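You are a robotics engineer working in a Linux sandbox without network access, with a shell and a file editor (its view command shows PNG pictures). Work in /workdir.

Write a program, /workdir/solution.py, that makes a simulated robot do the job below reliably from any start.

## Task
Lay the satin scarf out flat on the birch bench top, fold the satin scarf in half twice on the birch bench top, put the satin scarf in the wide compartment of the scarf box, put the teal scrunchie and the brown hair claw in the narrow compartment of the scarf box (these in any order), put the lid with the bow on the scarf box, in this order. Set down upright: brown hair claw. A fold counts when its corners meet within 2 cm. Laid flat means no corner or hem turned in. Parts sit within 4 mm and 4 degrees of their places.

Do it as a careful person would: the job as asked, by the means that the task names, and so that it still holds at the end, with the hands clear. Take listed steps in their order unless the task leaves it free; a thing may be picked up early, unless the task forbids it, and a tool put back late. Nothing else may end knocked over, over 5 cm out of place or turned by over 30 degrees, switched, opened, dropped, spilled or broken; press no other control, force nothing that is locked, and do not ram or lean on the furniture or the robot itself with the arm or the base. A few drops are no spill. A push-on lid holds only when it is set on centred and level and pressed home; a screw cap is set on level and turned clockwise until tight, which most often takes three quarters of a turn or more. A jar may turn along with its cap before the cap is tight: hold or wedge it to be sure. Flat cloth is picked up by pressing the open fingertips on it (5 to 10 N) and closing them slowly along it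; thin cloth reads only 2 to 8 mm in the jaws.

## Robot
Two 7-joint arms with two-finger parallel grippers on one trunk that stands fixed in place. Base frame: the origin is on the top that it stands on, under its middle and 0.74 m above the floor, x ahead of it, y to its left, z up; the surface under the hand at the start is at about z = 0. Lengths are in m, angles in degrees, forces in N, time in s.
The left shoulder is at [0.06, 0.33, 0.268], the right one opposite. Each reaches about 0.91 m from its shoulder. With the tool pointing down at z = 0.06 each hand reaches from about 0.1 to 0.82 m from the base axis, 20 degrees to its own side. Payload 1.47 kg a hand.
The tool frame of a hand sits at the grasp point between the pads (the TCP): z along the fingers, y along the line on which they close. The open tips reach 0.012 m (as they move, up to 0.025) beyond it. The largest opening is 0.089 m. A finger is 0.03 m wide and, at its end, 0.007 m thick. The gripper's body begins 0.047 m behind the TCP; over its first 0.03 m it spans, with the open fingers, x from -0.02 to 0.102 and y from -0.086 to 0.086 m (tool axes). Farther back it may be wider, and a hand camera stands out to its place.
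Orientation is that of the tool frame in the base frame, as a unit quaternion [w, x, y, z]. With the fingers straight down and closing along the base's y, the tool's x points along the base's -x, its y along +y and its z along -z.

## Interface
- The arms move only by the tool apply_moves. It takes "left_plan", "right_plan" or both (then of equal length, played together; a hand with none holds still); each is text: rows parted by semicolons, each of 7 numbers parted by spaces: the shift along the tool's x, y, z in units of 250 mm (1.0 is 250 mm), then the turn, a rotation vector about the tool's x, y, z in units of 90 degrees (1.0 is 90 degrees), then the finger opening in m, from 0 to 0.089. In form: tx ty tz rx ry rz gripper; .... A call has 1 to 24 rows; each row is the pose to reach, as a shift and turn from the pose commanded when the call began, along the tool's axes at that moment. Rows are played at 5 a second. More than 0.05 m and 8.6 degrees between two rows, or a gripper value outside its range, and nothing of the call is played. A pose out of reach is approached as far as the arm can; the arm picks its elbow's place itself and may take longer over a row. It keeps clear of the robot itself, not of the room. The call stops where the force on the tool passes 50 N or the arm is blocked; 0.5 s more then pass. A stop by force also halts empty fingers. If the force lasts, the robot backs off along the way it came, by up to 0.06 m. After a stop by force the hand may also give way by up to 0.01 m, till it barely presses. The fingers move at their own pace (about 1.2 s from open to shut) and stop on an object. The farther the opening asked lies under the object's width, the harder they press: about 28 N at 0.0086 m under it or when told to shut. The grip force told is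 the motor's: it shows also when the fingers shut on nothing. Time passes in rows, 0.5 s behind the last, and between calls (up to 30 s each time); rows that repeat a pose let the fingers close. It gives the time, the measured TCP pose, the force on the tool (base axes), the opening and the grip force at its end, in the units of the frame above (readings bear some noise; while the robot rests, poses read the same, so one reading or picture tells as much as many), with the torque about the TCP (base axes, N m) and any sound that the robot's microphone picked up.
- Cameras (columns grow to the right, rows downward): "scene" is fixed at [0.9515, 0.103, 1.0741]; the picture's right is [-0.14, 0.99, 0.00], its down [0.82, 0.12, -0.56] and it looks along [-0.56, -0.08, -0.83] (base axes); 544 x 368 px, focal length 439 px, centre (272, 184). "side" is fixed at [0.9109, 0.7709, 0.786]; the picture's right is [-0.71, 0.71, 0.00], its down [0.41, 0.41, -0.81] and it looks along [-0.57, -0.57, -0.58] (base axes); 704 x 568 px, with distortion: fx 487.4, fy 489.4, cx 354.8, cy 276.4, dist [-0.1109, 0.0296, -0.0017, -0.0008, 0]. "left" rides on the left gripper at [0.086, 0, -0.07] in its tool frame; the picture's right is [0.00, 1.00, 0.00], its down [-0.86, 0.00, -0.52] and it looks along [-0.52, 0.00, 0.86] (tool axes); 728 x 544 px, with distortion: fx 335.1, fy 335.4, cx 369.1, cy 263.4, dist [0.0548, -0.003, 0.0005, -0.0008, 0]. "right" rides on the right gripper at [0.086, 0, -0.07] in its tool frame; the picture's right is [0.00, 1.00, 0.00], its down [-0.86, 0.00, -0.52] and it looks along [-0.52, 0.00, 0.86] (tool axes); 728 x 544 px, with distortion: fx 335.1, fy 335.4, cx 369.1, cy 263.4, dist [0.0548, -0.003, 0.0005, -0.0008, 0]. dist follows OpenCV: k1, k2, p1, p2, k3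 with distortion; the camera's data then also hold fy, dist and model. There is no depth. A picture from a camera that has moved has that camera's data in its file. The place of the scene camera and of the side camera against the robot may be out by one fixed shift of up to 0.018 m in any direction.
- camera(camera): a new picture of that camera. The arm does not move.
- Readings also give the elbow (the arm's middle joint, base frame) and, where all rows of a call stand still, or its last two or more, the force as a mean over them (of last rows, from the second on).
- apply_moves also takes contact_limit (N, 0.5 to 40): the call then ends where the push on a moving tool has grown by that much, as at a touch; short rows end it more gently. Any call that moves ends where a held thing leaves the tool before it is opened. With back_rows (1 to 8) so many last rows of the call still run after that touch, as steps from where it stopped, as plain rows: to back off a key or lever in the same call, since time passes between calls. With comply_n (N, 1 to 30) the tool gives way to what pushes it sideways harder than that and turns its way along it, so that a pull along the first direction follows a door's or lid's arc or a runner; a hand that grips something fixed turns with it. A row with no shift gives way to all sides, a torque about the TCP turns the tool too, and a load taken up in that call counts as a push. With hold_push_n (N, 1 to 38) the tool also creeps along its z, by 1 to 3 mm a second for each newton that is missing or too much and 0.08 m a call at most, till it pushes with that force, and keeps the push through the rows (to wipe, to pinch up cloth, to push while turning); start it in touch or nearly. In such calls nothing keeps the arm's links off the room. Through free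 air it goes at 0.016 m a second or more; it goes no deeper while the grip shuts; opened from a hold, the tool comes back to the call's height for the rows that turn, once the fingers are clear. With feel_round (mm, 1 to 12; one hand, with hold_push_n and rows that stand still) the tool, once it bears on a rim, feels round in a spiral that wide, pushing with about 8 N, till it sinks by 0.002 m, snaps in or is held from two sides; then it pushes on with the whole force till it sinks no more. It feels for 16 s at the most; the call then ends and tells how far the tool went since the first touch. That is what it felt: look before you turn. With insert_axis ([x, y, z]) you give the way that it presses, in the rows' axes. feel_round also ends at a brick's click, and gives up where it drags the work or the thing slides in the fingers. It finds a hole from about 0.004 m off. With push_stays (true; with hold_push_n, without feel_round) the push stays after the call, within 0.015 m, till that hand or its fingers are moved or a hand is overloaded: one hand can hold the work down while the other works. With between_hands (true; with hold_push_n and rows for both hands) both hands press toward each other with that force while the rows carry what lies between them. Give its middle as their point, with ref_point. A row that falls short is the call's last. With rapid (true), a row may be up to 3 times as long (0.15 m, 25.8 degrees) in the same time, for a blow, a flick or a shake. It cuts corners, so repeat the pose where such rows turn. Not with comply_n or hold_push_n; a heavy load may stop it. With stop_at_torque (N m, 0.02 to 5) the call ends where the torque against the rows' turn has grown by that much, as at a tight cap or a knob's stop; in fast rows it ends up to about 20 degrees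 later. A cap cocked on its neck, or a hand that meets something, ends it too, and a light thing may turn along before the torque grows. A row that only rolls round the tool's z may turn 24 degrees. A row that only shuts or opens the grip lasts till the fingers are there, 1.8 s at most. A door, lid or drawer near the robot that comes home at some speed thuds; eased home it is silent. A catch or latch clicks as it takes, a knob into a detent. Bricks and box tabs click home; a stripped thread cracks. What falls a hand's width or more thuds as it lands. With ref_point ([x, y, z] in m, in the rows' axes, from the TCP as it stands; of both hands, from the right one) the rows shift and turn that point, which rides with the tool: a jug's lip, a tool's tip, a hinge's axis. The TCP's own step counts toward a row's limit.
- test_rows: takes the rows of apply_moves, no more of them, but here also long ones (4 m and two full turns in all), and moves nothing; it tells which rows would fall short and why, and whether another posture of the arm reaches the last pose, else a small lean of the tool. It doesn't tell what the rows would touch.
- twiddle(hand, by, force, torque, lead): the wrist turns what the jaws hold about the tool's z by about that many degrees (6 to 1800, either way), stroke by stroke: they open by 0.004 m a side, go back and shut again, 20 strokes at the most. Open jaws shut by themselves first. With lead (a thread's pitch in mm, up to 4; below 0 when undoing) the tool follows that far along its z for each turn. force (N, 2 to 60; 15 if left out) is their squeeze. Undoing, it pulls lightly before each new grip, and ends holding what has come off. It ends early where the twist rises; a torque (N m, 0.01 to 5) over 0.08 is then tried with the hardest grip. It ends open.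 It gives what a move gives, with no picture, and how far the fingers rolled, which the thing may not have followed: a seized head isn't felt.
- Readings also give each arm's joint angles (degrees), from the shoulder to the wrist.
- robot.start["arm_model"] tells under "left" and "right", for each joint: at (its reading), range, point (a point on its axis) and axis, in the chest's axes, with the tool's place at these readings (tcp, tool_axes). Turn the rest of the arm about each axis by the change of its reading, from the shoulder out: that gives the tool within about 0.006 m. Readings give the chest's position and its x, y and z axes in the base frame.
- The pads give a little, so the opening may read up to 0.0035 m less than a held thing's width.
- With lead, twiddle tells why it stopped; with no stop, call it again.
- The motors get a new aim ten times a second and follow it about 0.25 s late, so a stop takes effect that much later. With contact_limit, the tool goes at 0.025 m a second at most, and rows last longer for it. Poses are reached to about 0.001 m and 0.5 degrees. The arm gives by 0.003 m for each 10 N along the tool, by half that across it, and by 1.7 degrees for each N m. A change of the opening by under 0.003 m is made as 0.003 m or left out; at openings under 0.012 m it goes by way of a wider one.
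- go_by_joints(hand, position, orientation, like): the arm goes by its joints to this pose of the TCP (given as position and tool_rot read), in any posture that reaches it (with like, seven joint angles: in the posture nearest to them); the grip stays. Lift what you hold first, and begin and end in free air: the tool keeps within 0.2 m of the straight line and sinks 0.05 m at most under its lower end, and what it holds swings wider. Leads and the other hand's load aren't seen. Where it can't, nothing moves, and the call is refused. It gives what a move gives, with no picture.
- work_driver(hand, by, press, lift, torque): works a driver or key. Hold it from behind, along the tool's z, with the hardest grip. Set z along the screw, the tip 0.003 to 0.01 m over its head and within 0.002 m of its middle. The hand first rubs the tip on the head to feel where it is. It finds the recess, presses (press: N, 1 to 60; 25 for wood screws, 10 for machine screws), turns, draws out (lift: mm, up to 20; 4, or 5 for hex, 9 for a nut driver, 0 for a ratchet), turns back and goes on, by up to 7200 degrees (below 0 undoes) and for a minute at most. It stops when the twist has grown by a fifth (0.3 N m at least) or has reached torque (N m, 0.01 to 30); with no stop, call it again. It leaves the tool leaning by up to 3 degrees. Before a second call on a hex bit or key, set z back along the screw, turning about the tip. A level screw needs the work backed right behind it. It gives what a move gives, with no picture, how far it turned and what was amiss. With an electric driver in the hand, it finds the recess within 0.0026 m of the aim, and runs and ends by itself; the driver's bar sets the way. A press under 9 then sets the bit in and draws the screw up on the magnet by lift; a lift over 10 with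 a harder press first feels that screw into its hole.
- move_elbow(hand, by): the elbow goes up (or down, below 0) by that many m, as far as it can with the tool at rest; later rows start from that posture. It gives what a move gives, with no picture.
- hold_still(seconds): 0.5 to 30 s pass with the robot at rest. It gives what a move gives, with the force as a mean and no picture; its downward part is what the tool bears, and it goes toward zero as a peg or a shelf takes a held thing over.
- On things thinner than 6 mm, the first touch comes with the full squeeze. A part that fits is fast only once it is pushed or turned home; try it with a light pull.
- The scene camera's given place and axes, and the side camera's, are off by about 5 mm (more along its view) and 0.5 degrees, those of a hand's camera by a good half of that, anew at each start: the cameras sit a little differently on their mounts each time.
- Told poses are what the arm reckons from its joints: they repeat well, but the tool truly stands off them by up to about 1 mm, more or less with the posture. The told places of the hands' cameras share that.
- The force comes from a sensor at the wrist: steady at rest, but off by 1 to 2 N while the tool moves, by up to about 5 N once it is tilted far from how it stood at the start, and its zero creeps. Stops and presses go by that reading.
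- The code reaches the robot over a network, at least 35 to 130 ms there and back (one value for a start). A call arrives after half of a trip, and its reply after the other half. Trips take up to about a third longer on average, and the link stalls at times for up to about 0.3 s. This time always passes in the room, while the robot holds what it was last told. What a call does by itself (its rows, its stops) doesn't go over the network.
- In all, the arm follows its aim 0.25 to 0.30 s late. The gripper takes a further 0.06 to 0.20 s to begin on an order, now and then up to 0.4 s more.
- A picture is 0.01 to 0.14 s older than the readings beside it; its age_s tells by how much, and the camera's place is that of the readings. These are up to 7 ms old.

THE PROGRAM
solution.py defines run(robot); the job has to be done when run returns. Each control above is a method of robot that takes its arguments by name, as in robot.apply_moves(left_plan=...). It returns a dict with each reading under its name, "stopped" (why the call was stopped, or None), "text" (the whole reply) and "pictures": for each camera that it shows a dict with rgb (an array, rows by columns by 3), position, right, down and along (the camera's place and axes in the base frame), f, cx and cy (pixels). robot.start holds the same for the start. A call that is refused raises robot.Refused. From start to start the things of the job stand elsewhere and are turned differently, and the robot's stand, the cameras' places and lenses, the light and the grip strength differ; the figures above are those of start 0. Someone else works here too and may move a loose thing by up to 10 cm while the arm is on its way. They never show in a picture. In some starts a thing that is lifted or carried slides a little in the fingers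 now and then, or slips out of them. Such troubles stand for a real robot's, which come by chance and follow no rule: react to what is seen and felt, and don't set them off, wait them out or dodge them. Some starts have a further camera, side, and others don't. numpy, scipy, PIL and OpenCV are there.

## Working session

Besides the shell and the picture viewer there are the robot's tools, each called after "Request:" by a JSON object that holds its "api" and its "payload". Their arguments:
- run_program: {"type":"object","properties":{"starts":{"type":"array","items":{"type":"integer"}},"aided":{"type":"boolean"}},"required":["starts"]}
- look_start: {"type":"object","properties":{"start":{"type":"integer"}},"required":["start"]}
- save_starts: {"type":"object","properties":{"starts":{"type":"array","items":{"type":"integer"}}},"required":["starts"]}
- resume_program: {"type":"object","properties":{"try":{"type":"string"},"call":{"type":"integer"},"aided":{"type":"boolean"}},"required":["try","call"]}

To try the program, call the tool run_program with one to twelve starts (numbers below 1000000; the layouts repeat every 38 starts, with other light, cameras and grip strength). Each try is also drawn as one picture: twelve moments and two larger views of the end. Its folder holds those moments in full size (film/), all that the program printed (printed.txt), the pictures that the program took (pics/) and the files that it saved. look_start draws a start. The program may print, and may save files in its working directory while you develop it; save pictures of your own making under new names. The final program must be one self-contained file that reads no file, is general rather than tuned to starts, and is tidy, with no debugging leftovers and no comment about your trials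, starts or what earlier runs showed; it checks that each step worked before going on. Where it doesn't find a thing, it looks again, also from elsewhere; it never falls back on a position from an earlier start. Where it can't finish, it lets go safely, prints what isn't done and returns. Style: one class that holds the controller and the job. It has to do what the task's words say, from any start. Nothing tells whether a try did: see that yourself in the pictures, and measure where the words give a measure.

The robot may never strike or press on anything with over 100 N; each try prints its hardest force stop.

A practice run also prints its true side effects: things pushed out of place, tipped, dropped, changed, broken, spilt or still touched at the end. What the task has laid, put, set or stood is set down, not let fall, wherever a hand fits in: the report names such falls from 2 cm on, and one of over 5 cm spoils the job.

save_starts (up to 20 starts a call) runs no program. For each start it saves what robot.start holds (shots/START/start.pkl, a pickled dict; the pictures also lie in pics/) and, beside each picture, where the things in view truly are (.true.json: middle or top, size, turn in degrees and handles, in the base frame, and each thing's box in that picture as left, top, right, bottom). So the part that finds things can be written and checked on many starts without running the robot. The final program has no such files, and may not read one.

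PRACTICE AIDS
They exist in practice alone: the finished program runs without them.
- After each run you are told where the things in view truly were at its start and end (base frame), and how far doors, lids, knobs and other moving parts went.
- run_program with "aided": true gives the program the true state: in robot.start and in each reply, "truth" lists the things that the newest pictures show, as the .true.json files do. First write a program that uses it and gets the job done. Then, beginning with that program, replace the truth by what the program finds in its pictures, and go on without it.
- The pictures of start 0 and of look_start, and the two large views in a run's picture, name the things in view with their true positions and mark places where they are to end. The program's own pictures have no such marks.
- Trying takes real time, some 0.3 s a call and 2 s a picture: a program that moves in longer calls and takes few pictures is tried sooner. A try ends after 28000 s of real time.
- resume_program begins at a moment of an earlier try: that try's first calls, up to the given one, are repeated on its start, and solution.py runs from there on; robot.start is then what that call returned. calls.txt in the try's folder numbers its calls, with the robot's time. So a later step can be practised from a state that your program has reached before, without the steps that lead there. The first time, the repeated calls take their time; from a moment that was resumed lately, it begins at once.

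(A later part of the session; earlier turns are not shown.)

```bash
cd /workdir; mkdir -p dev; cat > dev/ov.py <<'E'
import pickle,numpy as np,json,sys,cv2,glob
ims=[]
for s in range(20):
    d=pickle.load(open(f'shots/{s}/start.pkl','rb'))
    T={}
    for f in glob.glob(f'shots/{s}/pics/*.true.json'):
        for t in json.load(open(f))['things']: T[t['name']]=t
    print('---',s,d['left_position'],d['right_position'],d['chest position'],d['arm_model']['left']['point'][0],{c:(p['rgb'].shape[:2],p['f'],np.round(p['position'],2).tolist()) for c,p in d['pictures'].items()})
    for n,t in sorted(T.items()):
        print('   ',n,{k:v for k,v in t.items() if k not in('name','box','corners','tilt')})
    im=d['pictures']['scene']['rgb']
    im=cv2.resize(im,(640,440)); cv2.putText(im,str(s),(5,30),0,1,(255,255,0),2); ims.append(im)
for k in range(0,20,9):
    g=ims[k:k+9]
    while len(g)<9:g.append(ims[0]*0)
    cv2.imwrite(f'dev/ov{k//9}.png',np.vstack([np.hstack(g[i:i+3]) for i in (0,3,6)])[...,::-1])
E
python3 dev/ov.py
```

```text
--- 0 [0.4083, 0.4939, 0.2863] [0.4629, 0.0009, 0.2597] [0.0001, -0.0001, 0.2682] [0.06, 0.33, 0.0] {'scene': ((368, 544), 438.9, [0.95, 0.1, 1.07]), 'right': ((544, 728), 335.1, [0.38, 0.0, 0.33]), 'left': ((544, 728), 335.1, [0.32, 0.49, 0.36]), 'side': ((568, 704), 487.4, [0.91, 0.77, 0.79])}
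    birch bench top {'top': [0.238, -0.03, 0.0], 'size': [1.59, 0.835], 'yaw': 90.0}
    brown hair claw {'centre': [0.227, 0.156, 0.019], 'size': [0.045, 0.024, 0.029], 'yaw': -56.0, 'foot_top_z': [0.004, 0.033]}
    narrow compartment of the scarf box {'top': [0.387, 0.185, 0.004], 'size': [0.21, 0.07], 'yaw': -81.0}
    satin scarf {'centre': [0.338, -0.008, 0.018], 'top_z': 0.056, 'own_corners': [[0.383, -0.082, 0.0], [0.427, 0.051, 0.0], [0.265, 0.127, 0.003], [0.215, -0.097, 0.0]], 'lies_open': 0.3}
    scarf box {'centre': [0.493, 0.201, 0.021], 'size': [0.216, 0.29, 0.042], 'yaw': -81.0, 'foot_top_z': [0.0, 0.042]}
    scarf box lid {'centre': [0.484, -0.345, 0.021], 'size': [0.225, 0.299, 0.042], 'yaw': 102.0, 'foot_top_z': [0.0, 0.042]}
    small dish {'centre': [0.208, 0.194, 0.005], 'size': [0.17, 0.075, 0.01], 'yaw': -64.0, 'foot_top_z': [0.0, 0.01]}
    teal scrunchie {'centre': [0.19, 0.232, 0.014], 'top_z': 0.025, 'own_corners': [[0.167, 0.249, 0.015], [0.176, 0.206, 0.013], [0.216, 0.223, 0.013], [0.19, 0.261, 0.014]], 'lies_open': 0.72}
    wide compartment of the scarf box {'top': [0.529, 0.207, 0.004], 'size': [0.21, 0.21], 'yaw': -81.0}
--- 1 [0.4267, 0.4783, 0.2446] [0.4628, 0.0252, 0.28] [-0.0, -0.0001, 0.2683] [0.06, 0.33, 0.0] {'scene': ((368, 544), 442.1, [1.0, 0.15, 0.99]), 'right': ((544, 728), 335.1, [0.38, 0.03, 0.35]), 'left': ((544, 728), 335.1, [0.34, 0.48, 0.31]), 'side': ((568, 704), 695.6, [0.62, 1.31, 1.5])}
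    birch bench top {'top': [0.238, -0.03, 0.0], 'size': [1.59, 0.835], 'yaw': 90.0}
    brown hair claw {'centre': [0.223, 0.277, 0.019], 'size': [0.045, 0.024, 0.029], 'yaw': -82.0, 'foot_top_z': [0.004, 0.033]}
    narrow compartment of the scarf box {'top': [0.563, 0.271, 0.004], 'size': [0.21, 0.07], 'yaw': 99.0}
    satin scarf {'centre': [0.419, -0.043, 0.019], 'top_z': 0.063, 'own_corners': [[0.454, -0.123, 0.0], [0.501, 0.006, 0.0], [0.373, 0.08, 0.003], [0.281, -0.113, 0.0]], 'lies_open': 0.27}
    scarf box {'centre': [0.457, 0.254, 0.021], 'size': [0.216, 0.29, 0.042], 'yaw': 99.0, 'foot_top_z': [0.0, 0.042]}
    scarf box lid {'centre': [0.469, -0.346, 0.021], 'size': [0.225, 0.299, 0.042], 'yaw': 2.0, 'foot_top_z': [0.0, 0.042]}
    small dish {'centre': [0.223, 0.319, 0.005], 'size': [0.17, 0.075, 0.01], 'yaw': -90.0, 'foot_top_z': [0.0, 0.01]}
    teal scrunchie {'centre': [0.223, 0.361, 0.014], 'top_z': 0.025, 'own_corners': [[0.211, 0.386, 0.015], [0.199, 0.344, 0.013], [0.243, 0.341, 0.013], [0.236, 0.387, 0.014]], 'lies_open': 0.7}
    wide compartment of the scarf box {'top': [0.421, 0.249, 0.004], 'size': [0.21, 0.21], 'yaw': 99.0}
--- 2 [0.422, 0.5019, 0.2686] [0.4624, 0.0196, 0.2849] [-0.0002, -0.0001, 0.2679] [0.06, 0.33, 0.0] {'scene': ((368, 544), 433.9, [1.02, -0.02, 0.99]), 'right': ((544, 728), 335.1, [0.38, 0.02, 0.35]), 'left': ((544, 728), 335.1, [0.34, 0.5, 0.34]), 'side': ((568, 704), 616.6, [1.05, 0.69, 1.24])}
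    birch bench top {'top': [0.238, -0.03, 0.0], 'size': [1.59, 0.835], 'yaw': 90.0}
    brown hair claw {'centre': [0.214, 0.308, 0.019], 'size': [0.045, 0.024, 0.029], 'yaw': 123.0, 'foot_top_z': [0.004, 0.033]}
    narrow compartment of the scarf box {'top': [0.514, 0.255, 0.004], 'size': [0.21, 0.07], 'yaw': -1.0}
    satin scarf {'centre': [0.379, 0.009, 0.018], 'top_z': 0.058, 'own_corners': [[0.397, -0.055, 0.0], [0.466, 0.051, 0.001], [0.363, 0.118, 0.002], [0.217, -0.007, 0.0]], 'lies_open': 0.27}
    scarf box {'centre': [0.517, 0.361, 0.021], 'size': [0.216, 0.29, 0.042], 'yaw': -1.0, 'foot_top_z': [0.0, 0.042]}
    scarf box lid {'centre': [0.466, -0.324, 0.021], 'size': [0.225, 0.299, 0.042], 'yaw': -11.0, 'foot_top_z': [0.0, 0.042]}
    small dish {'centre': [0.232, 0.27, 0.005], 'size': [0.17, 0.075, 0.01], 'yaw': 115.0, 'foot_top_z': [0.0, 0.01]}
    teal scrunchie {'centre': [0.25, 0.232, 0.014], 'top_z': 0.025, 'own_corners': [[0.272, 0.214, 0.015], [0.264, 0.257, 0.013], [0.223, 0.241, 0.013], [0.249, 0.203, 0.014]], 'lies_open': 0.72}
    wide compartment of the scarf box {'top': [0.518, 0.398, 0.004], 'size': [0.21, 0.21], 'yaw': -1.0}
--- 3 [0.4039, 0.4528, 0.2951] [0.458, 0.069, 0.2724] [0.0001, -0.0, 0.268] [0.06, 0.33, 0.0] {'scene': ((368, 544), 324.1, [1.01, -0.44, 0.9]), 'right': ((544, 728), 335.1, [0.37, 0.07, 0.34]), 'left': ((544, 728), 335.1, [0.32, 0.45, 0.37]), 'side': ((568, 704), 523.9, [0.1, 0.91, 0.9])}
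    birch bench top {'top': [0.238, -0.03, 0.0], 'size': [1.59, 0.835], 'yaw': 90.0}
    brown hair claw {'centre': [0.18, 0.212, 0.019], 'size': [0.045, 0.024, 0.029], 'yaw': -129.0, 'foot_top_z': [0.004, 0.033]}
    narrow compartment of the scarf box {'top': [0.603, 0.335, 0.004], 'size': [0.21, 0.07], 'yaw': 90.0}
    satin scarf {'centre': [0.363, -0.017, 0.021], 'top_z': 0.062, 'own_corners': [[0.391, -0.078, 0.0], [0.435, 0.042, 0.0], [0.256, 0.061, 0.001], [0.25, -0.114, 0.0]], 'lies_open': 0.29}
    scarf box {'centre': [0.497, 0.335, 0.021], 'size': [0.216, 0.29, 0.042], 'yaw': 90.0, 'foot_top_z': [0.0, 0.042]}
    scarf box lid {'centre': [0.477, -0.421, 0.021], 'size': [0.225, 0.299, 0.042], 'yaw': -85.0, 'foot_top_z': [0.0, 0.042]}
    small dish {'centre': [0.21, 0.241, 0.005], 'size': [0.17, 0.075, 0.01], 'yaw': -137.0, 'foot_top_z': [0.0, 0.01]}
    teal scrunchie {'centre': [0.241, 0.27, 0.014], 'top_z': 0.025, 'own_corners': [[0.251, 0.296, 0.015], [0.213, 0.275, 0.013], [0.24, 0.241, 0.013], [0.269, 0.277, 0.014]], 'lies_open': 0.71}
    wide compartment of the scarf box {'top': [0.46, 0.335, 0.004], 'size': [0.21, 0.21], 'yaw': 90.0}
--- 4 [0.4423, 0.4637, 0.2582] [0.4597, 0.0537, 0.2447] [-0.0, -0.0002, 0.268] [0.06, 0.33, 0.0] {'scene': ((368, 544), 423.4, [1.0, 0.13, 1.03]), 'right': ((544, 728), 335.1, [0.37, 0.05, 0.31]), 'left': ((544, 728), 335.1, [0.36, 0.46, 0.33]), 'side': ((568, 704), 695.6, [0.64, 1.24, 1.59])}
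    brown hair claw {'centre': [0.196, 0.268, 0.019], 'size': [0.045, 0.024, 0.029], 'yaw': 126.0, 'foot_top_z': [0.004, 0.033]}
    narrow compartment of the scarf box {'top': [0.583, 0.228, 0.004], 'size': [0.21, 0.07], 'yaw': 81.0}
    satin scarf {'centre': [0.415, 0.036, 0.018], 'top_z': 0.065, 'own_corners': [[0.475, -0.038, 0.0], [0.49, 0.098, 0.0], [0.354, 0.153, 0.001], [0.258, -0.088, 0.0]], 'lies_open': 0.41}
    scarf box {'centre': [0.478, 0.244, 0.021], 'size': [0.216, 0.29, 0.042], 'yaw': 81.0, 'foot_top_z': [0.0, 0.042]}
    scarf box lid {'centre': [0.477, -0.319, 0.021], 'size': [0.225, 0.299, 0.042], 'yaw': -159.0, 'foot_top_z': [0.0, 0.042]}
    small dish {'centre': [0.215, 0.231, 0.005], 'size': [0.17, 0.075, 0.01], 'yaw': 118.0, 'foot_top_z': [0.0, 0.01]}
    teal scrunchie {'centre': [0.235, 0.194, 0.014], 'top_z': 0.025, 'own_corners': [[0.258, 0.178, 0.015], [0.248, 0.221, 0.013], [0.208, 0.202, 0.013], [0.236, 0.165, 0.014]], 'lies_open': 0.71}
    wide compartment of the scarf box {'top': [0.441, 0.25, 0.004], 'size': [0.21, 0.21], 'yaw': 81.0}
--- 5 [0.364, 0.4803, 0.3246] [0.3862, 0.0629, 0.2816] [-0.0001, -0.0001, 0.2681] [0.06, 0.33, 0.0] {'scene': ((368, 544), 420.1, [1.16, 0.06, 0.84]), 'right': ((544, 728), 335.1, [0.3, 0.06, 0.35]), 'left': ((544, 728), 335.1, [0.28, 0.48, 0.39]), 'side': ((568, 704), 695.6, [1.66, 0.63, 1.28])}
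    birch bench top {'top': [0.238, -0.03, 0.0], 'size': [1.59, 0.835], 'yaw': 90.0}
    brown hair claw {'centre': [0.229, 0.258, 0.019], 'size': [0.045, 0.024, 0.029], 'yaw': 82.0, 'foot_top_z': [0.004, 0.033]}
    narrow compartment of the scarf box {'top': [0.371, 0.182, 0.004], 'size': [0.21, 0.07], 'yaw': -88.0}
    satin scarf {'centre': [0.423, -0.016, 0.02], 'top_z': 0.082, 'own_corners': [[0.467, -0.059, 0.0], [0.47, 0.086, 0.0], [0.339, 0.103, 0.0], [0.275, -0.128, 0.004]], 'lies_open': 0.3}
    scarf box {'centre': [0.477, 0.187, 0.021], 'size': [0.216, 0.29, 0.042], 'yaw': -88.0, 'foot_top_z': [0.0, 0.043]}
    scarf box lid {'centre': [0.472, -0.369, 0.021], 'size': [0.225, 0.299, 0.042], 'yaw': 87.0, 'foot_top_z': [0.0, 0.042]}
    small dish {'centre': [0.218, 0.217, 0.005], 'size': [0.17, 0.075, 0.01], 'yaw': 74.0, 'foot_top_z': [0.0, 0.01]}
    teal scrunchie {'centre': [0.206, 0.177, 0.014], 'top_z': 0.025, 'own_corners': [[0.212, 0.149, 0.015], [0.234, 0.187, 0.013], [0.193, 0.201, 0.013], [0.187, 0.156, 0.014]], 'lies_open': 0.74}
    wide compartment of the scarf box {'top': [0.514, 0.188, 0.004], 'size': [0.21, 0.21], 'yaw': -88.0}
--- 6 [0.4045, 0.4675, 0.2785] [0.4628, 0.0128, 0.282] [0.0, 0.0001, 0.268] [0.06, 0.33, 0.0] {'scene': ((368, 544), 395.0, [1.0, 0.68, 0.75]), 'right': ((544, 728), 335.1, [0.38, 0.01, 0.35]), 'left': ((544, 728), 335.1, [0.32, 0.47, 0.35]), 'side': ((568, 704), 695.6, [1.49, 1.1, 1.13])}
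    birch bench top {'top': [0.238, -0.03, 0.0], 'size': [1.59, 0.835], 'yaw': 90.0}
    brown hair claw {'centre': [0.241, 0.237, 0.019], 'size': [0.045, 0.024, 0.029], 'yaw': 81.0, 'foot_top_z': [0.004, 0.033]}
    narrow compartment of the scarf box {'top': [0.594, 0.257, 0.004], 'size': [0.21, 0.07], 'yaw': 94.0}
    satin scarf {'centre': [0.382, -0.043, 0.02], 'top_z': 0.065, 'own_corners': [[0.418, -0.114, 0.0], [0.442, 0.025, 0.0], [0.327, 0.11, 0.004], [0.228, -0.104, 0.0]], 'lies_open': 0.32}
    scarf box {'centre': [0.488, 0.251, 0.021], 'size': [0.216, 0.29, 0.042], 'yaw': 94.0, 'foot_top_z': [0.0, 0.042]}
    scarf box lid {'centre': [0.474, -0.387, 0.021], 'size': [0.225, 0.299, 0.042], 'yaw': -174.0, 'foot_top_z': [0.0, 0.042]}
    small dish {'centre': [0.229, 0.197, 0.005], 'size': [0.17, 0.075, 0.01], 'yaw': 73.0, 'foot_top_z': [0.0, 0.01]}
    teal scrunchie {'centre': [0.216, 0.157, 0.014], 'top_z': 0.025, 'own_corners': [[0.22, 0.129, 0.015], [0.244, 0.166, 0.013], [0.203, 0.182, 0.013], [0.196, 0.136, 0.014]], 'lies_open': 0.72}
    wide compartment of the scarf box {'top': [0.451, 0.248, 0.004], 'size': [0.21, 0.21], 'yaw': 94.0}
--- 7 [0.1861, 0.7108, 0.2598] [0.4622, 0.0162, 0.2588] [0.0002, -0.0, 0.268] [0.06, 0.33, 0.0] {'scene': ((368, 544), 467.0, [0.76, 0.96, 0.74]), 'right': ((544, 728), 335.1, [0.38, 0.02, 0.33]), 'left': ((544, 728), 335.1, [0.1, 0.71, 0.33]), 'side': ((568, 704), 628.0, [1.43, -0.03, 1.09])}
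    birch bench top {'top': [0.238, -0.03, 0.0], 'size': [1.59, 0.835], 'yaw': 90.0}
    brown hair claw {'centre': [0.214, 0.296, 0.019], 'size': [0.045, 0.024, 0.029], 'yaw': 117.0, 'foot_top_z': [0.004, 0.033]}
    narrow compartment of the scarf box {'top': [0.381, 0.183, 0.004], 'size': [0.21, 0.07], 'yaw': -75.0}
    satin scarf {'centre': [0.374, 0.011, 0.019], 'top_z': 0.073, 'own_corners': [[0.419, -0.051, 0.0], [0.482, 0.057, 0.0], [0.306, 0.172, 0.004], [0.247, -0.104, 0.0]], 'lies_open': 0.39}
    scarf box {'centre': [0.484, 0.21, 0.021], 'size': [0.216, 0.29, 0.042], 'yaw': -75.0, 'foot_top_z': [0.0, 0.042]}
    scarf box lid {'centre': [0.46, -0.308, 0.021], 'size': [0.225, 0.299, 0.042], 'yaw': -12.0, 'foot_top_z': [0.0, 0.042]}
    small dish {'centre': [0.228, 0.257, 0.005], 'size': [0.17, 0.075, 0.01], 'yaw': 109.0, 'foot_top_z': [0.0, 0.01]}
    teal scrunchie {'centre': [0.241, 0.217, 0.014], 'top_z': 0.025, 'own_corners': [[0.261, 0.197, 0.015], [0.258, 0.241, 0.013], [0.216, 0.229, 0.013], [0.237, 0.188, 0.014]], 'lies_open': 0.69}
    wide compartment of the scarf box {'top': [0.52, 0.219, 0.004], 'size': [0.21, 0.21], 'yaw': -75.0}
--- 8 [0.0689, 0.7305, 0.3279] [0.4592, 0.0594, 0.2642] [0.0, 0.0, 0.2681] [0.06, 0.33, 0.0] {'scene': ((368, 544), 370.4, [0.88, 0.53, 1.03]), 'right': ((544, 728), 335.1, [0.37, 0.06, 0.33]), 'left': ((544, 728), 335.1, [-0.02, 0.73, 0.4]), 'side': ((568, 704), 605.4, [0.45, 0.96, 0.91])}
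    birch bench top {'top': [0.238, -0.03, 0.0], 'size': [1.59, 0.835], 'yaw': 90.0}
    brown hair claw {'centre': [0.232, 0.35, 0.019], 'size': [0.045, 0.024, 0.029], 'yaw': 91.0, 'foot_top_z': [0.004, 0.033]}
    narrow compartment of the scarf box {'top': [0.385, 0.243, 0.004], 'size': [0.21, 0.07], 'yaw': -124.0}
    satin scarf {'centre': [0.361, -0.009, 0.022], 'top_z': 0.08, 'own_corners': [[0.384, -0.059, 0.0], [0.404, 0.076, 0.026], [0.331, 0.115, 0.005], [0.223, -0.088, 0.0]], 'lies_open': 0.27}
    scarf box {'centre': [0.473, 0.183, 0.021], 'size': [0.216, 0.29, 0.042], 'yaw': -124.0, 'foot_top_z': [0.0, 0.042]}
    scarf box lid {'centre': [0.461, -0.295, 0.021], 'size': [0.225, 0.299, 0.042], 'yaw': -4.0, 'foot_top_z': [0.0, 0.042]}
    small dish {'centre': [0.226, 0.308, 0.005], 'size': [0.17, 0.075, 0.01], 'yaw': 83.0, 'foot_top_z': [0.0, 0.01]}
    teal scrunchie {'centre': [0.221, 0.266, 0.014], 'top_z': 0.025, 'own_corners': [[0.231, 0.24, 0.015], [0.247, 0.281, 0.013], [0.204, 0.289, 0.013], [0.205, 0.242, 0.014]], 'lies_open': 0.71}
    wide compartment of the scarf box {'top': [0.504, 0.163, 0.004], 'size': [0.21, 0.21], 'yaw': -124.0}
--- 9 [0.3351, 0.4425, 0.2705] [0.5448, 0.0142, 0.2559] [0.0, 0.0001, 0.2681] [0.06, 0.33, 0.0] {'scene': ((368, 544), 401.6, [0.93, 0.64, 0.88]), 'right': ((544, 728), 335.1, [0.46, 0.01, 0.33]), 'left': ((544, 728), 335.1, [0.25, 0.44, 0.34]), 'side': ((568, 704), 695.6, [1.37, 1.02, 1.35])}
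    birch bench top {'top': [0.238, -0.03, 0.0], 'size': [1.59, 0.835], 'yaw': 90.0}
    brown hair claw {'centre': [0.251, 0.283, 0.019], 'size': [0.045, 0.024, 0.029], 'yaw': 78.0, 'foot_top_z': [0.004, 0.033]}
    narrow compartment of the scarf box {'top': [0.585, 0.271, 0.004], 'size': [0.21, 0.07], 'yaw': 80.0}
    satin scarf {'centre': [0.381, -0.076, 0.019], 'top_z': 0.072, 'own_corners': [[0.419, -0.139, 0.0], [0.445, 0.002, 0.0], [0.285, 0.046, 0.004], [0.313, -0.186, 0.0]], 'lies_open': 0.3}
    scarf box {'centre': [0.48, 0.29, 0.021], 'size': [0.216, 0.29, 0.042], 'yaw': 80.0, 'foot_top_z': [0.0, 0.042]}
    scarf box lid {'centre': [0.488, -0.352, 0.021], 'size': [0.225, 0.299, 0.042], 'yaw': 13.0, 'foot_top_z': [0.0, 0.042]}
    small dish {'centre': [0.237, 0.244, 0.005], 'size': [0.17, 0.075, 0.01], 'yaw': 70.0, 'foot_top_z': [0.0, 0.01]}
    teal scrunchie {'centre': [0.222, 0.204, 0.014], 'top_z': 0.025, 'own_corners': [[0.225, 0.176, 0.015], [0.25, 0.212, 0.013], [0.21, 0.23, 0.013], [0.201, 0.184, 0.014]], 'lies_open': 0.71}
    wide compartment of the scarf box {'top': [0.443, 0.296, 0.004], 'size': [0.21, 0.21], 'yaw': 80.0}
--- 10 [0.3732, 0.4534, 0.35] [0.5606, -0.4572, 0.2497] [-0.0001, 0.0001, 0.268] [0.06, 0.33, 0.0] {'scene': ((368, 544), 423.9, [1.1, -0.47, 1.33]), 'right': ((544, 728), 335.1, [0.47, -0.46, 0.32]), 'left': ((544, 728), 335.1, [0.29, 0.45, 0.42]), 'side': ((568, 704), 648.0, [0.91, 1.12, 0.98])}
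    birch bench top {'top': [0.238, -0.03, 0.0], 'size': [1.59, 0.835], 'yaw': 90.0}
    brown hair claw {'centre': [0.183, 0.225, 0.019], 'size': [0.045, 0.024, 0.029], 'yaw': 153.0, 'foot_top_z': [0.004, 0.033]}
< truncated 36 characters >box {'top': [0.597, 0.22, 0.004], 'size': [0.21, 0.07], 'yaw': 91.0}
    order tray {'centre': [0.195, -0.505, 0.006], 'size': [0.17, 0.19, 0.012], 'yaw': 90.0, 'foot_top_z': [0.0, 0.012]}
    pink hair claw {'centre': [0.24, -0.546, 0.019], 'size': [0.045, 0.024, 0.029], 'yaw': 90.0, 'foot_top_z': [0.004, 0.033]}
    red scrunchie {'centre': [0.24, -0.464, 0.014], 'top_z': 0.026, 'own_corners': [[0.263, -0.48, 0.014], [0.26, -0.444, 0.013], [0.216, -0.446, 0.013], [0.217, -0.48, 0.014]], 'lies_open': 0.71}
    satin scarf {'centre': [0.338, -0.074, 0.018], 'top_z': 0.06, 'own_corners': [[0.413, -0.152, 0.0], [0.434, 0.006, 0.001], [0.229, -0.042, 0.0], [0.281, -0.208, 0.0]], 'lies_open': 0.36}
    scarf box {'centre': [0.491, 0.218, 0.021], 'size': [0.216, 0.29, 0.042], 'yaw': 91.0, 'foot_top_z': [0.0, 0.042]}
    scarf box lid {'centre': [0.478, -0.446, 0.021], 'size': [0.225, 0.299, 0.042], 'yaw': -84.0, 'foot_top_z': [0.0, 0.042]}
    teal scrunchie {'centre': [0.253, 0.177, 0.014], 'top_z': 0.025, 'own_corners': [[0.28, 0.173, 0.015], [0.252, 0.206, 0.013], [0.225, 0.172, 0.013], [0.266, 0.151, 0.014]], 'lies_open': 0.7}
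    wide compartment of the scarf box {'top': [0.454, 0.218, 0.004], 'size': [0.21, 0.21], 'yaw': 91.0}
--- 11 [0.3889, 0.5092, 0.3048] [0.3905, 0.0318, 0.3277] [0.0001, 0.0001, 0.2679] [0.06, 0.33, 0.0] {'scene': ((368, 544), 397.4, [1.08, 0.13, 1.0]), 'right': ((544, 728), 335.1, [0.3, 0.03, 0.4]), 'left': ((544, 728), 335.1, [0.3, 0.51, 0.38]), 'side': ((568, 704), 632.7, [0.84, 0.75, 1.37])}
    birch bench top {'top': [0.238, -0.03, 0.0], 'size': [1.59, 0.835], 'yaw': 90.0}
    brown hair claw {'centre': [0.278, 0.235, 0.019], 'size': [0.045, 0.024, 0.029], 'yaw': 96.0, 'foot_top_z': [0.004, 0.033]}
    narrow compartment of the scarf box {'top': [0.548, 0.25, 0.004], 'size': [0.21, 0.07], 'yaw': 6.0}
    satin scarf {'centre': [0.315, -0.034, 0.018], 'top_z': 0.056, 'own_corners': [[0.351, -0.116, 0.0], [0.41, 0.004, 0.0], [0.243, 0.04, 0.0], [0.183, -0.134, 0.0]], 'lies_open': 0.32}
    scarf box {'centre': [0.537, 0.356, 0.021], 'size': [0.216, 0.29, 0.042], 'yaw': 6.0, 'foot_top_z': [0.0, 0.042]}
    scarf box lid {'centre': [0.49, -0.434, 0.021], 'size': [0.225, 0.299, 0.042], 'yaw': -12.0, 'foot_top_z': [0.0, 0.042]}
    small dish {'centre': [0.276, 0.193, 0.005], 'size': [0.17, 0.075, 0.01], 'yaw': 88.0, 'foot_top_z': [0.0, 0.01]}
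    teal scrunchie {'centre': [0.275, 0.151, 0.014], 'top_z': 0.025, 'own_corners': [[0.287, 0.125, 0.015], [0.299, 0.167, 0.013], [0.256, 0.171, 0.013], [0.261, 0.125, 0.014]], 'lies_open': 0.71}
    wide compartment of the scarf box {'top': [0.534, 0.393, 0.004], 'size': [0.21, 0.21], 'yaw': 6.0}
--- 12 [0.339, 0.4223, 0.3425] [0.391, 0.0301, 0.285] [-0.0001, -0.0002, 0.2678] [0.06, 0.33, 0.0] {'scene': ((368, 544), 367.9, [0.87, 0.87, 0.89]), 'right': ((544, 728), 335.1, [0.3, 0.03, 0.35]), 'left': ((544, 728), 335.1, [0.25, 0.42, 0.41]), 'side': ((568, 704), 511.4, [1.09, -0.26, 0.9])}
    birch bench top {'top': [0.288, 0.164, 0.0], 'size': [1.59, 0.835], 'yaw': 45.0}
    brown hair claw {'centre': [0.47, 0.367, 0.019], 'size': [0.045, 0.024, 0.029], 'yaw': 61.0, 'foot_top_z': [0.004, 0.033]}
    narrow compartment of the scarf box {'top': [0.755, 0.162, 0.004], 'size': [0.21, 0.07], 'yaw': 59.0}
    right window handle {'centre': [0.182, 0.717, 0.607], 'handles': [[0.187, 0.712, 0.568]], 'moves': 'turns', 'axis': [0.71, -0.71, 0.0], 'pivot': [0.158, 0.741, 0.648], 'now': 0.0, 'shut_open': [0.0, 90.0]}
    satin scarf {'centre': [0.449, 0.099, 0.022], 'top_z': 0.074, 'own_corners': [[0.434, 0.038, 0.0], [0.546, 0.081, 0.0], [0.511, 0.182, 0.0], [0.274, 0.141, 0.0]], 'lies_open': 0.26}
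    scarf box {'centre': [0.664, 0.217, 0.021], 'size': [0.216, 0.29, 0.042], 'yaw': 59.0, 'foot_top_z': [0.0, 0.042]}
    scarf box lid {'centre': [0.26, -0.194, 0.021], 'size': [0.225, 0.299, 0.042], 'yaw': -129.0, 'foot_top_z': [0.0, 0.042]}
    small dish {'centre': [0.444, 0.334, 0.005], 'size': [0.17, 0.075, 0.01], 'yaw': 53.0, 'foot_top_z': [0.0, 0.01]}
    teal scrunchie {'centre': [0.419, 0.3, 0.014], 'top_z': 0.025, 'own_corners': [[0.414, 0.273, 0.015], [0.448, 0.3, 0.013], [0.415, 0.328, 0.013], [0.393, 0.288, 0.014]], 'lies_open': 0.71}
    wide compartment of the scarf box {'top': [0.632, 0.236, 0.004], 'size': [0.21, 0.21], 'yaw': 59.0}
--- 13 [0.362, 0.5101, 0.3478] [0.3904, 0.0326, 0.288] [0.0001, 0.0, 0.2678] [0.06, 0.33, 0.0] {'scene': ((368, 544), 505.5, [1.14, 0.94, 0.99]), 'right': ((544, 728), 335.1, [0.3, 0.03, 0.36]), 'left': ((544, 728), 335.1, [0.28, 0.51, 0.42]), 'side': ((568, 704), 538.0, [1.14, -0.29, 0.79])}
    birch bench top {'top': [0.238, -0.03, 0.0], 'size': [1.59, 0.835], 'yaw': 90.0}
    brown hair claw {'centre': [0.325, 0.2, 0.019], 'size': [0.045, 0.024, 0.029], 'yaw': -15.0, 'foot_top_z': [0.004, 0.033]}
    narrow compartment of the scarf box {'top': [0.527, 0.414, 0.004], 'size': [0.21, 0.07], 'yaw': -179.0}
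    satin scarf {'centre': [0.353, 0.025, 0.02], 'top_z': 0.066, 'own_corners': [[0.378, -0.062, 0.002], [0.437, 0.066, 0.001], [0.262, 0.099, 0.0], [0.222, -0.054, 0.004]], 'lies_open': 0.31}
    scarf box {'centre': [0.529, 0.307, 0.021], 'size': [0.216, 0.29, 0.042], 'yaw': -179.0, 'foot_top_z': [0.0, 0.042]}
    scarf box lid {'centre': [0.482, -0.307, 0.021], 'size': [0.225, 0.299, 0.042], 'yaw': 27.0, 'foot_top_z': [0.0, 0.042]}
    small dish {'centre': [0.286, 0.217, 0.005], 'size': [0.17, 0.075, 0.01], 'yaw': -23.0, 'foot_top_z': [0.0, 0.01]}
    teal scrunchie {'centre': [0.247, 0.234, 0.014], 'top_z': 0.025, 'own_corners': [[0.219, 0.232, 0.015], [0.254, 0.205, 0.013], [0.274, 0.244, 0.013], [0.229, 0.256, 0.014]], 'lies_open': 0.71}
    wide compartment of the scarf box {'top': [0.53, 0.27, 0.004], 'size': [0.21, 0.21], 'yaw': -179.0}
--- 14 [0.3837, 0.4963, 0.2834] [0.4629, 0.0081, 0.2943] [0.0001, 0.0001, 0.2679] [0.06, 0.33, 0.0] {'scene': ((368, 544), 413.2, [1.02, -0.04, 1.06]), 'right': ((544, 728), 335.1, [0.38, 0.01, 0.36]), 'left': ((544, 728), 335.1, [0.3, 0.5, 0.35]), 'side': ((568, 704), 578.4, [0.84, 0.67, 1.06])}
    birch bench top {'top': [0.288, 0.164, 0.0], 'size': [1.59, 0.835], 'yaw': 45.0}
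    brown hair claw {'centre': [0.413, 0.292, 0.019], 'size': [0.045, 0.024, 0.029], 'yaw': -108.0, 'foot_top_z': [0.004, 0.033]}
    narrow compartment of the scarf box {'top': [0.647, 0.271, 0.004], 'size': [0.21, 0.07], 'yaw': 144.0}
    right window handle {'centre': [0.182, 0.717, 0.607], 'handles': [[0.187, 0.712, 0.568]], 'moves': 'turns', 'axis': [0.71, -0.71, 0.0], 'pivot': [0.157, 0.742, 0.648], 'now': 0.0, 'shut_open': [0.0, 90.0]}
    satin scarf {'centre': [0.429, 0.034, 0.021], 'top_z': 0.079, 'own_corners': [[0.418, -0.049, 0.0], [0.537, 0.026, 0.006], [0.466, 0.156, 0.004], [0.303, -0.003, 0.0]], 'lies_open': 0.31}
    scarf box {'centre': [0.585, 0.185, 0.021], 'size': [0.216, 0.29, 0.042], 'yaw': 144.0, 'foot_top_z': [0.0, 0.042]}
    scarf box lid {'centre': [0.264, -0.194, 0.021], 'size': [0.225, 0.299, 0.042], 'yaw': 118.0, 'foot_top_z': [0.0, 0.042]}
    small dish {'centre': [0.432, 0.33, 0.005], 'size': [0.17, 0.075, 0.01], 'yaw': -116.0, 'foot_top_z': [0.0, 0.01]}
    teal scrunchie {'centre': [0.45, 0.367, 0.014], 'top_z': 0.025, 'own_corners': [[0.45, 0.395, 0.015], [0.422, 0.362, 0.013], [0.459, 0.341, 0.013], [0.474, 0.385, 0.014]], 'lies_open': 0.71}
    wide compartment of the scarf box {'top': [0.563, 0.155, 0.004], 'size': [0.21, 0.21], 'yaw': 144.0}
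--- 15 [0.28, 0.4274, 0.297] [0.4607, 0.0435, 0.2418] [-0.0, 0.0, 0.2681] [0.06, 0.33, 0.0] {'scene': ((368, 544), 505.5, [1.11, 1.0, 0.94]), 'right': ((544, 728), 335.1, [0.37, 0.04, 0.31]), 'left': ((544, 728), 335.1, [0.19, 0.43, 0.37]), 'side': ((568, 704), 633.5, [1.53, 0.12, 0.94])}
    birch bench top {'top': [0.238, -0.03, 0.0], 'size': [1.59, 0.835], 'yaw': 90.0}
    brown hair claw {'centre': [0.229, 0.141, 0.019], 'size': [0.045, 0.024, 0.029], 'yaw': -87.0, 'foot_top_z': [0.004, 0.033]}
    narrow compartment of the scarf box {'top': [0.59, 0.244, 0.004], 'size': [0.21, 0.07], 'yaw': 91.0}
    satin scarf {'centre': [0.432, -0.074, 0.019], 'top_z': 0.061, 'own_corners': [[0.488, -0.088, 0.0], [0.487, 0.016, 0.001], [0.311, -0.068, 0.0], [0.426, -0.213, 0.0]], 'lies_open': 0.36}
    scarf box {'centre': [0.483, 0.243, 0.021], 'size': [0.216, 0.29, 0.042], 'yaw': 91.0, 'foot_top_z': [0.0, 0.042]}
    scarf box lid {'centre': [0.469, -0.389, 0.021], 'size': [0.225, 0.299, 0.042], 'yaw': 85.0, 'foot_top_z': [0.0, 0.042]}
    small dish {'centre': [0.232, 0.183, 0.005], 'size': [0.17, 0.075, 0.01], 'yaw': -95.0, 'foot_top_z': [0.0, 0.01]}
    teal scrunchie {'centre': [0.236, 0.225, 0.014], 'top_z': 0.025, 'own_corners': [[0.225, 0.251, 0.015], [0.211, 0.209, 0.013], [0.254, 0.203, 0.013], [0.251, 0.249, 0.014]], 'lies_open': 0.73}
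    wide compartment of the scarf box {'top': [0.446, 0.242, 0.004], 'size': [0.21, 0.21], 'yaw': 91.0}
--- 16 [0.3813, 0.5151, 0.3511] [0.4624, 0.0235, 0.2739] [-0.0002, 0.0001, 0.2682] [0.06, 0.33, 0.0] {'scene': ((368, 544), 390.3, [1.01, 0.63, 0.81]), 'right': ((544, 728), 335.1, [0.38, 0.02, 0.34]), 'left': ((544, 728), 335.1, [0.3, 0.52, 0.42]), 'side': ((568, 704), 458.4, [1.26, -0.09, 0.73])}
    birch bench top {'top': [0.238, -0.03, 0.0], 'size': [1.59, 0.835], 'yaw': 90.0}
    brown hair claw {'centre': [0.243, 0.201, 0.019], 'size': [0.045, 0.024, 0.029], 'yaw': -73.0, 'foot_top_z': [0.004, 0.033]}
    narrow compartment of the scarf box {'top': [0.57, 0.19, 0.004], 'size': [0.21, 0.07], 'yaw': 96.0}
    satin scarf {'centre': [0.388, 0.015, 0.025], 'top_z': 0.076, 'own_corners': [[0.407, -0.074, 0.0], [0.479, 0.055, 0.0], [0.33, 0.098, 0.009], [0.216, 0.001, 0.002]], 'lies_open': 0.32}
    scarf box {'centre': [0.464, 0.179, 0.021], 'size': [0.216, 0.29, 0.042], 'yaw': 96.0, 'foot_top_z': [0.0, 0.042]}
    scarf box lid {'centre': [0.48, -0.412, 0.021], 'size': [0.225, 0.299, 0.042], 'yaw': 12.0, 'foot_top_z': [0.0, 0.042]}
    small dish {'centre': [0.237, 0.242, 0.005], 'size': [0.17, 0.075, 0.01], 'yaw': -81.0, 'foot_top_z': [0.0, 0.01]}
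    teal scrunchie {'centre': [0.23, 0.284, 0.014], 'top_z': 0.025, 'own_corners': [[0.214, 0.307, 0.015], [0.21, 0.263, 0.013], [0.253, 0.267, 0.013], [0.239, 0.312, 0.014]], 'lies_open': 0.71}
    wide compartment of the scarf box {'top': [0.427, 0.175, 0.004], 'size': [0.21, 0.21], 'yaw': 96.0}
--- 17 [0.4022, 0.5307, 0.3253] [0.462, 0.0259, 0.3269] [0.0001, 0.0, 0.2681] [0.06, 0.33, 0.0] {'scene': ((368, 544), 406.9, [1.28, -0.04, 0.8]), 'right': ((544, 728), 335.1, [0.38, 0.03, 0.4]), 'left': ((544, 728), 335.1, [0.32, 0.53, 0.4]), 'side': ((568, 704), 563.9, [0.96, 0.9, 0.8])}
    birch bench top {'top': [0.288, 0.164, 0.0], 'size': [1.59, 0.835], 'yaw': 45.0}
    brown hair claw {'centre': [0.433, 0.258, 0.019], 'size': [0.045, 0.024, 0.029], 'yaw': -99.0, 'foot_top_z': [0.004, 0.033]}
    narrow compartment of the scarf box {'top': [0.563, 0.072, 0.004], 'size': [0.21, 0.07], 'yaw': -47.0}
    satin scarf {'centre': [0.429, 0.012, 0.019], 'top_z': 0.067, 'own_corners': [[0.416, -0.089, 0.0], [0.51, 0.018, 0.0], [0.379, 0.121, 0.0], [0.283, 0.003, 0.002]], 'lies_open': 0.33}
    scarf box {'centre': [0.642, 0.143, 0.021], 'size': [0.216, 0.29, 0.042], 'yaw': -47.0, 'foot_top_z': [0.0, 0.042]}
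    scarf box lid {'centre': [0.262, -0.202, 0.021], 'size': [0.225, 0.299, 0.042], 'yaw': 52.0, 'foot_top_z': [0.0, 0.042]}
    small dish {'centre': [0.446, 0.298, 0.005], 'size': [0.17, 0.075, 0.01], 'yaw': -107.0, 'foot_top_z': [0.0, 0.01]}
    teal scrunchie {'centre': [0.459, 0.338, 0.014], 'top_z': 0.025, 'own_corners': [[0.454, 0.366, 0.015], [0.431, 0.329, 0.013], [0.472, 0.313, 0.013], [0.479, 0.359, 0.014]], 'lies_open': 0.72}
    wide compartment of the scarf box {'top': [0.669, 0.168, 0.004], 'size': [0.21, 0.21], 'yaw': -47.0}
--- 18 [0.4489, 0.4839, 0.2537] [0.3892, 0.0441, 0.283] [0.0, 0.0001, 0.2679] [0.06, 0.33, 0.0] {'scene': ((368, 544), 505.5, [1.42, -0.32, 1.12]), 'right': ((544, 728), 335.1, [0.3, 0.04, 0.35]), 'left': ((544, 728), 335.1, [0.36, 0.48, 0.32]), 'side': ((568, 704), 695.6, [1.34, -0.84, 1.55])}
    birch bench top {'top': [0.238, -0.03, 0.0], 'size': [1.59, 0.835], 'yaw': 90.0}
    brown hair claw {'centre': [0.246, 0.186, 0.019], 'size': [0.045, 0.024, 0.029], 'yaw': -56.0, 'foot_top_z': [0.004, 0.033]}
    narrow compartment of the scarf box {'top': [0.368, 0.242, 0.004], 'size': [0.21, 0.07], 'yaw': -94.0}
    satin scarf {'centre': [0.357, 0.028, 0.021], 'top_z': 0.059, 'own_corners': [[0.419, -0.055, 0.0], [0.436, 0.082, 0.0], [0.275, 0.072, 0.0], [0.185, -0.021, 0.004]], 'lies_open': 0.27}
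    scarf box {'centre': [0.475, 0.235, 0.021], 'size': [0.216, 0.29, 0.042], 'yaw': -94.0, 'foot_top_z': [0.0, 0.042]}
    scarf box lid {'centre': [0.47, -0.458, 0.021], 'size': [0.225, 0.299, 0.042], 'yaw': -158.0, 'foot_top_z': [0.0, 0.042]}
    small dish {'centre': [0.227, 0.223, 0.005], 'size': [0.17, 0.075, 0.01], 'yaw': -64.0, 'foot_top_z': [0.0, 0.01]}
    teal scrunchie {'centre': [0.208, 0.261, 0.014], 'top_z': 0.025, 'own_corners': [[0.186, 0.278, 0.015], [0.195, 0.235, 0.013], [0.235, 0.252, 0.013], [0.209, 0.29, 0.014]], 'lies_open': 0.72}
    wide compartment of the scarf box {'top': [0.512, 0.232, 0.004], 'size': [0.21, 0.21], 'yaw': -94.0}
--- 19 [0.3489, 0.4262, 0.3508] [0.4628, 0.0072, 0.32] [-0.0001, 0.0001, 0.2679] [0.06, 0.33, 0.0] {'scene': ((368, 544), 505.5, [1.32, 0.16, 1.25]), 'right': ((544, 728), 335.1, [0.38, 0.01, 0.39]), 'left': ((544, 728), 335.1, [0.26, 0.43, 0.42]), 'side': ((568, 704), 495.5, [0.76, 0.66, 1.0])}
    birch bench top {'top': [0.238, -0.03, 0.0], 'size': [1.59, 0.835], 'yaw': 90.0}
    brown hair claw {'centre': [0.228, 0.245, 0.019], 'size': [0.045, 0.024, 0.029], 'yaw': -65.0, 'foot_top_z': [0.004, 0.033]}
    narrow compartment of the scarf box {'top': [0.52, 0.449, 0.004], 'size': [0.21, 0.07], 'yaw': -178.0}
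    satin scarf {'centre': [0.321, -0.002, 0.017], 'top_z': 0.064, 'own_corners': [[0.407, -0.091, 0.002], [0.422, 0.046, 0.0], [0.202, 0.047, 0.0], [0.212, -0.162, 0.0]], 'lies_open': 0.44}
    scarf box {'centre': [0.524, 0.342, 0.021], 'size': [0.216, 0.29, 0.042], 'yaw': -178.0, 'foot_top_z': [0.0, 0.042]}
    scarf box lid {'centre': [0.482, -0.437, 0.021], 'size': [0.225, 0.299, 0.042], 'yaw': -169.0, 'foot_top_z': [0.0, 0.042]}
    small dish {'centre': [0.215, 0.285, 0.005], 'size': [0.17, 0.075, 0.01], 'yaw': -73.0, 'foot_top_z': [0.0, 0.01]}
    teal scrunchie {'centre': [0.203, 0.326, 0.014], 'top_z': 0.025, 'own_corners': [[0.184, 0.346, 0.015], [0.185, 0.302, 0.013], [0.228, 0.312, 0.013], [0.208, 0.354, 0.014]], 'lies_open': 0.73}
    wide compartment of the scarf box {'top': [0.525, 0.305, 0.004], 'size': [0.21, 0.21], 'yaw': -178.0}
```

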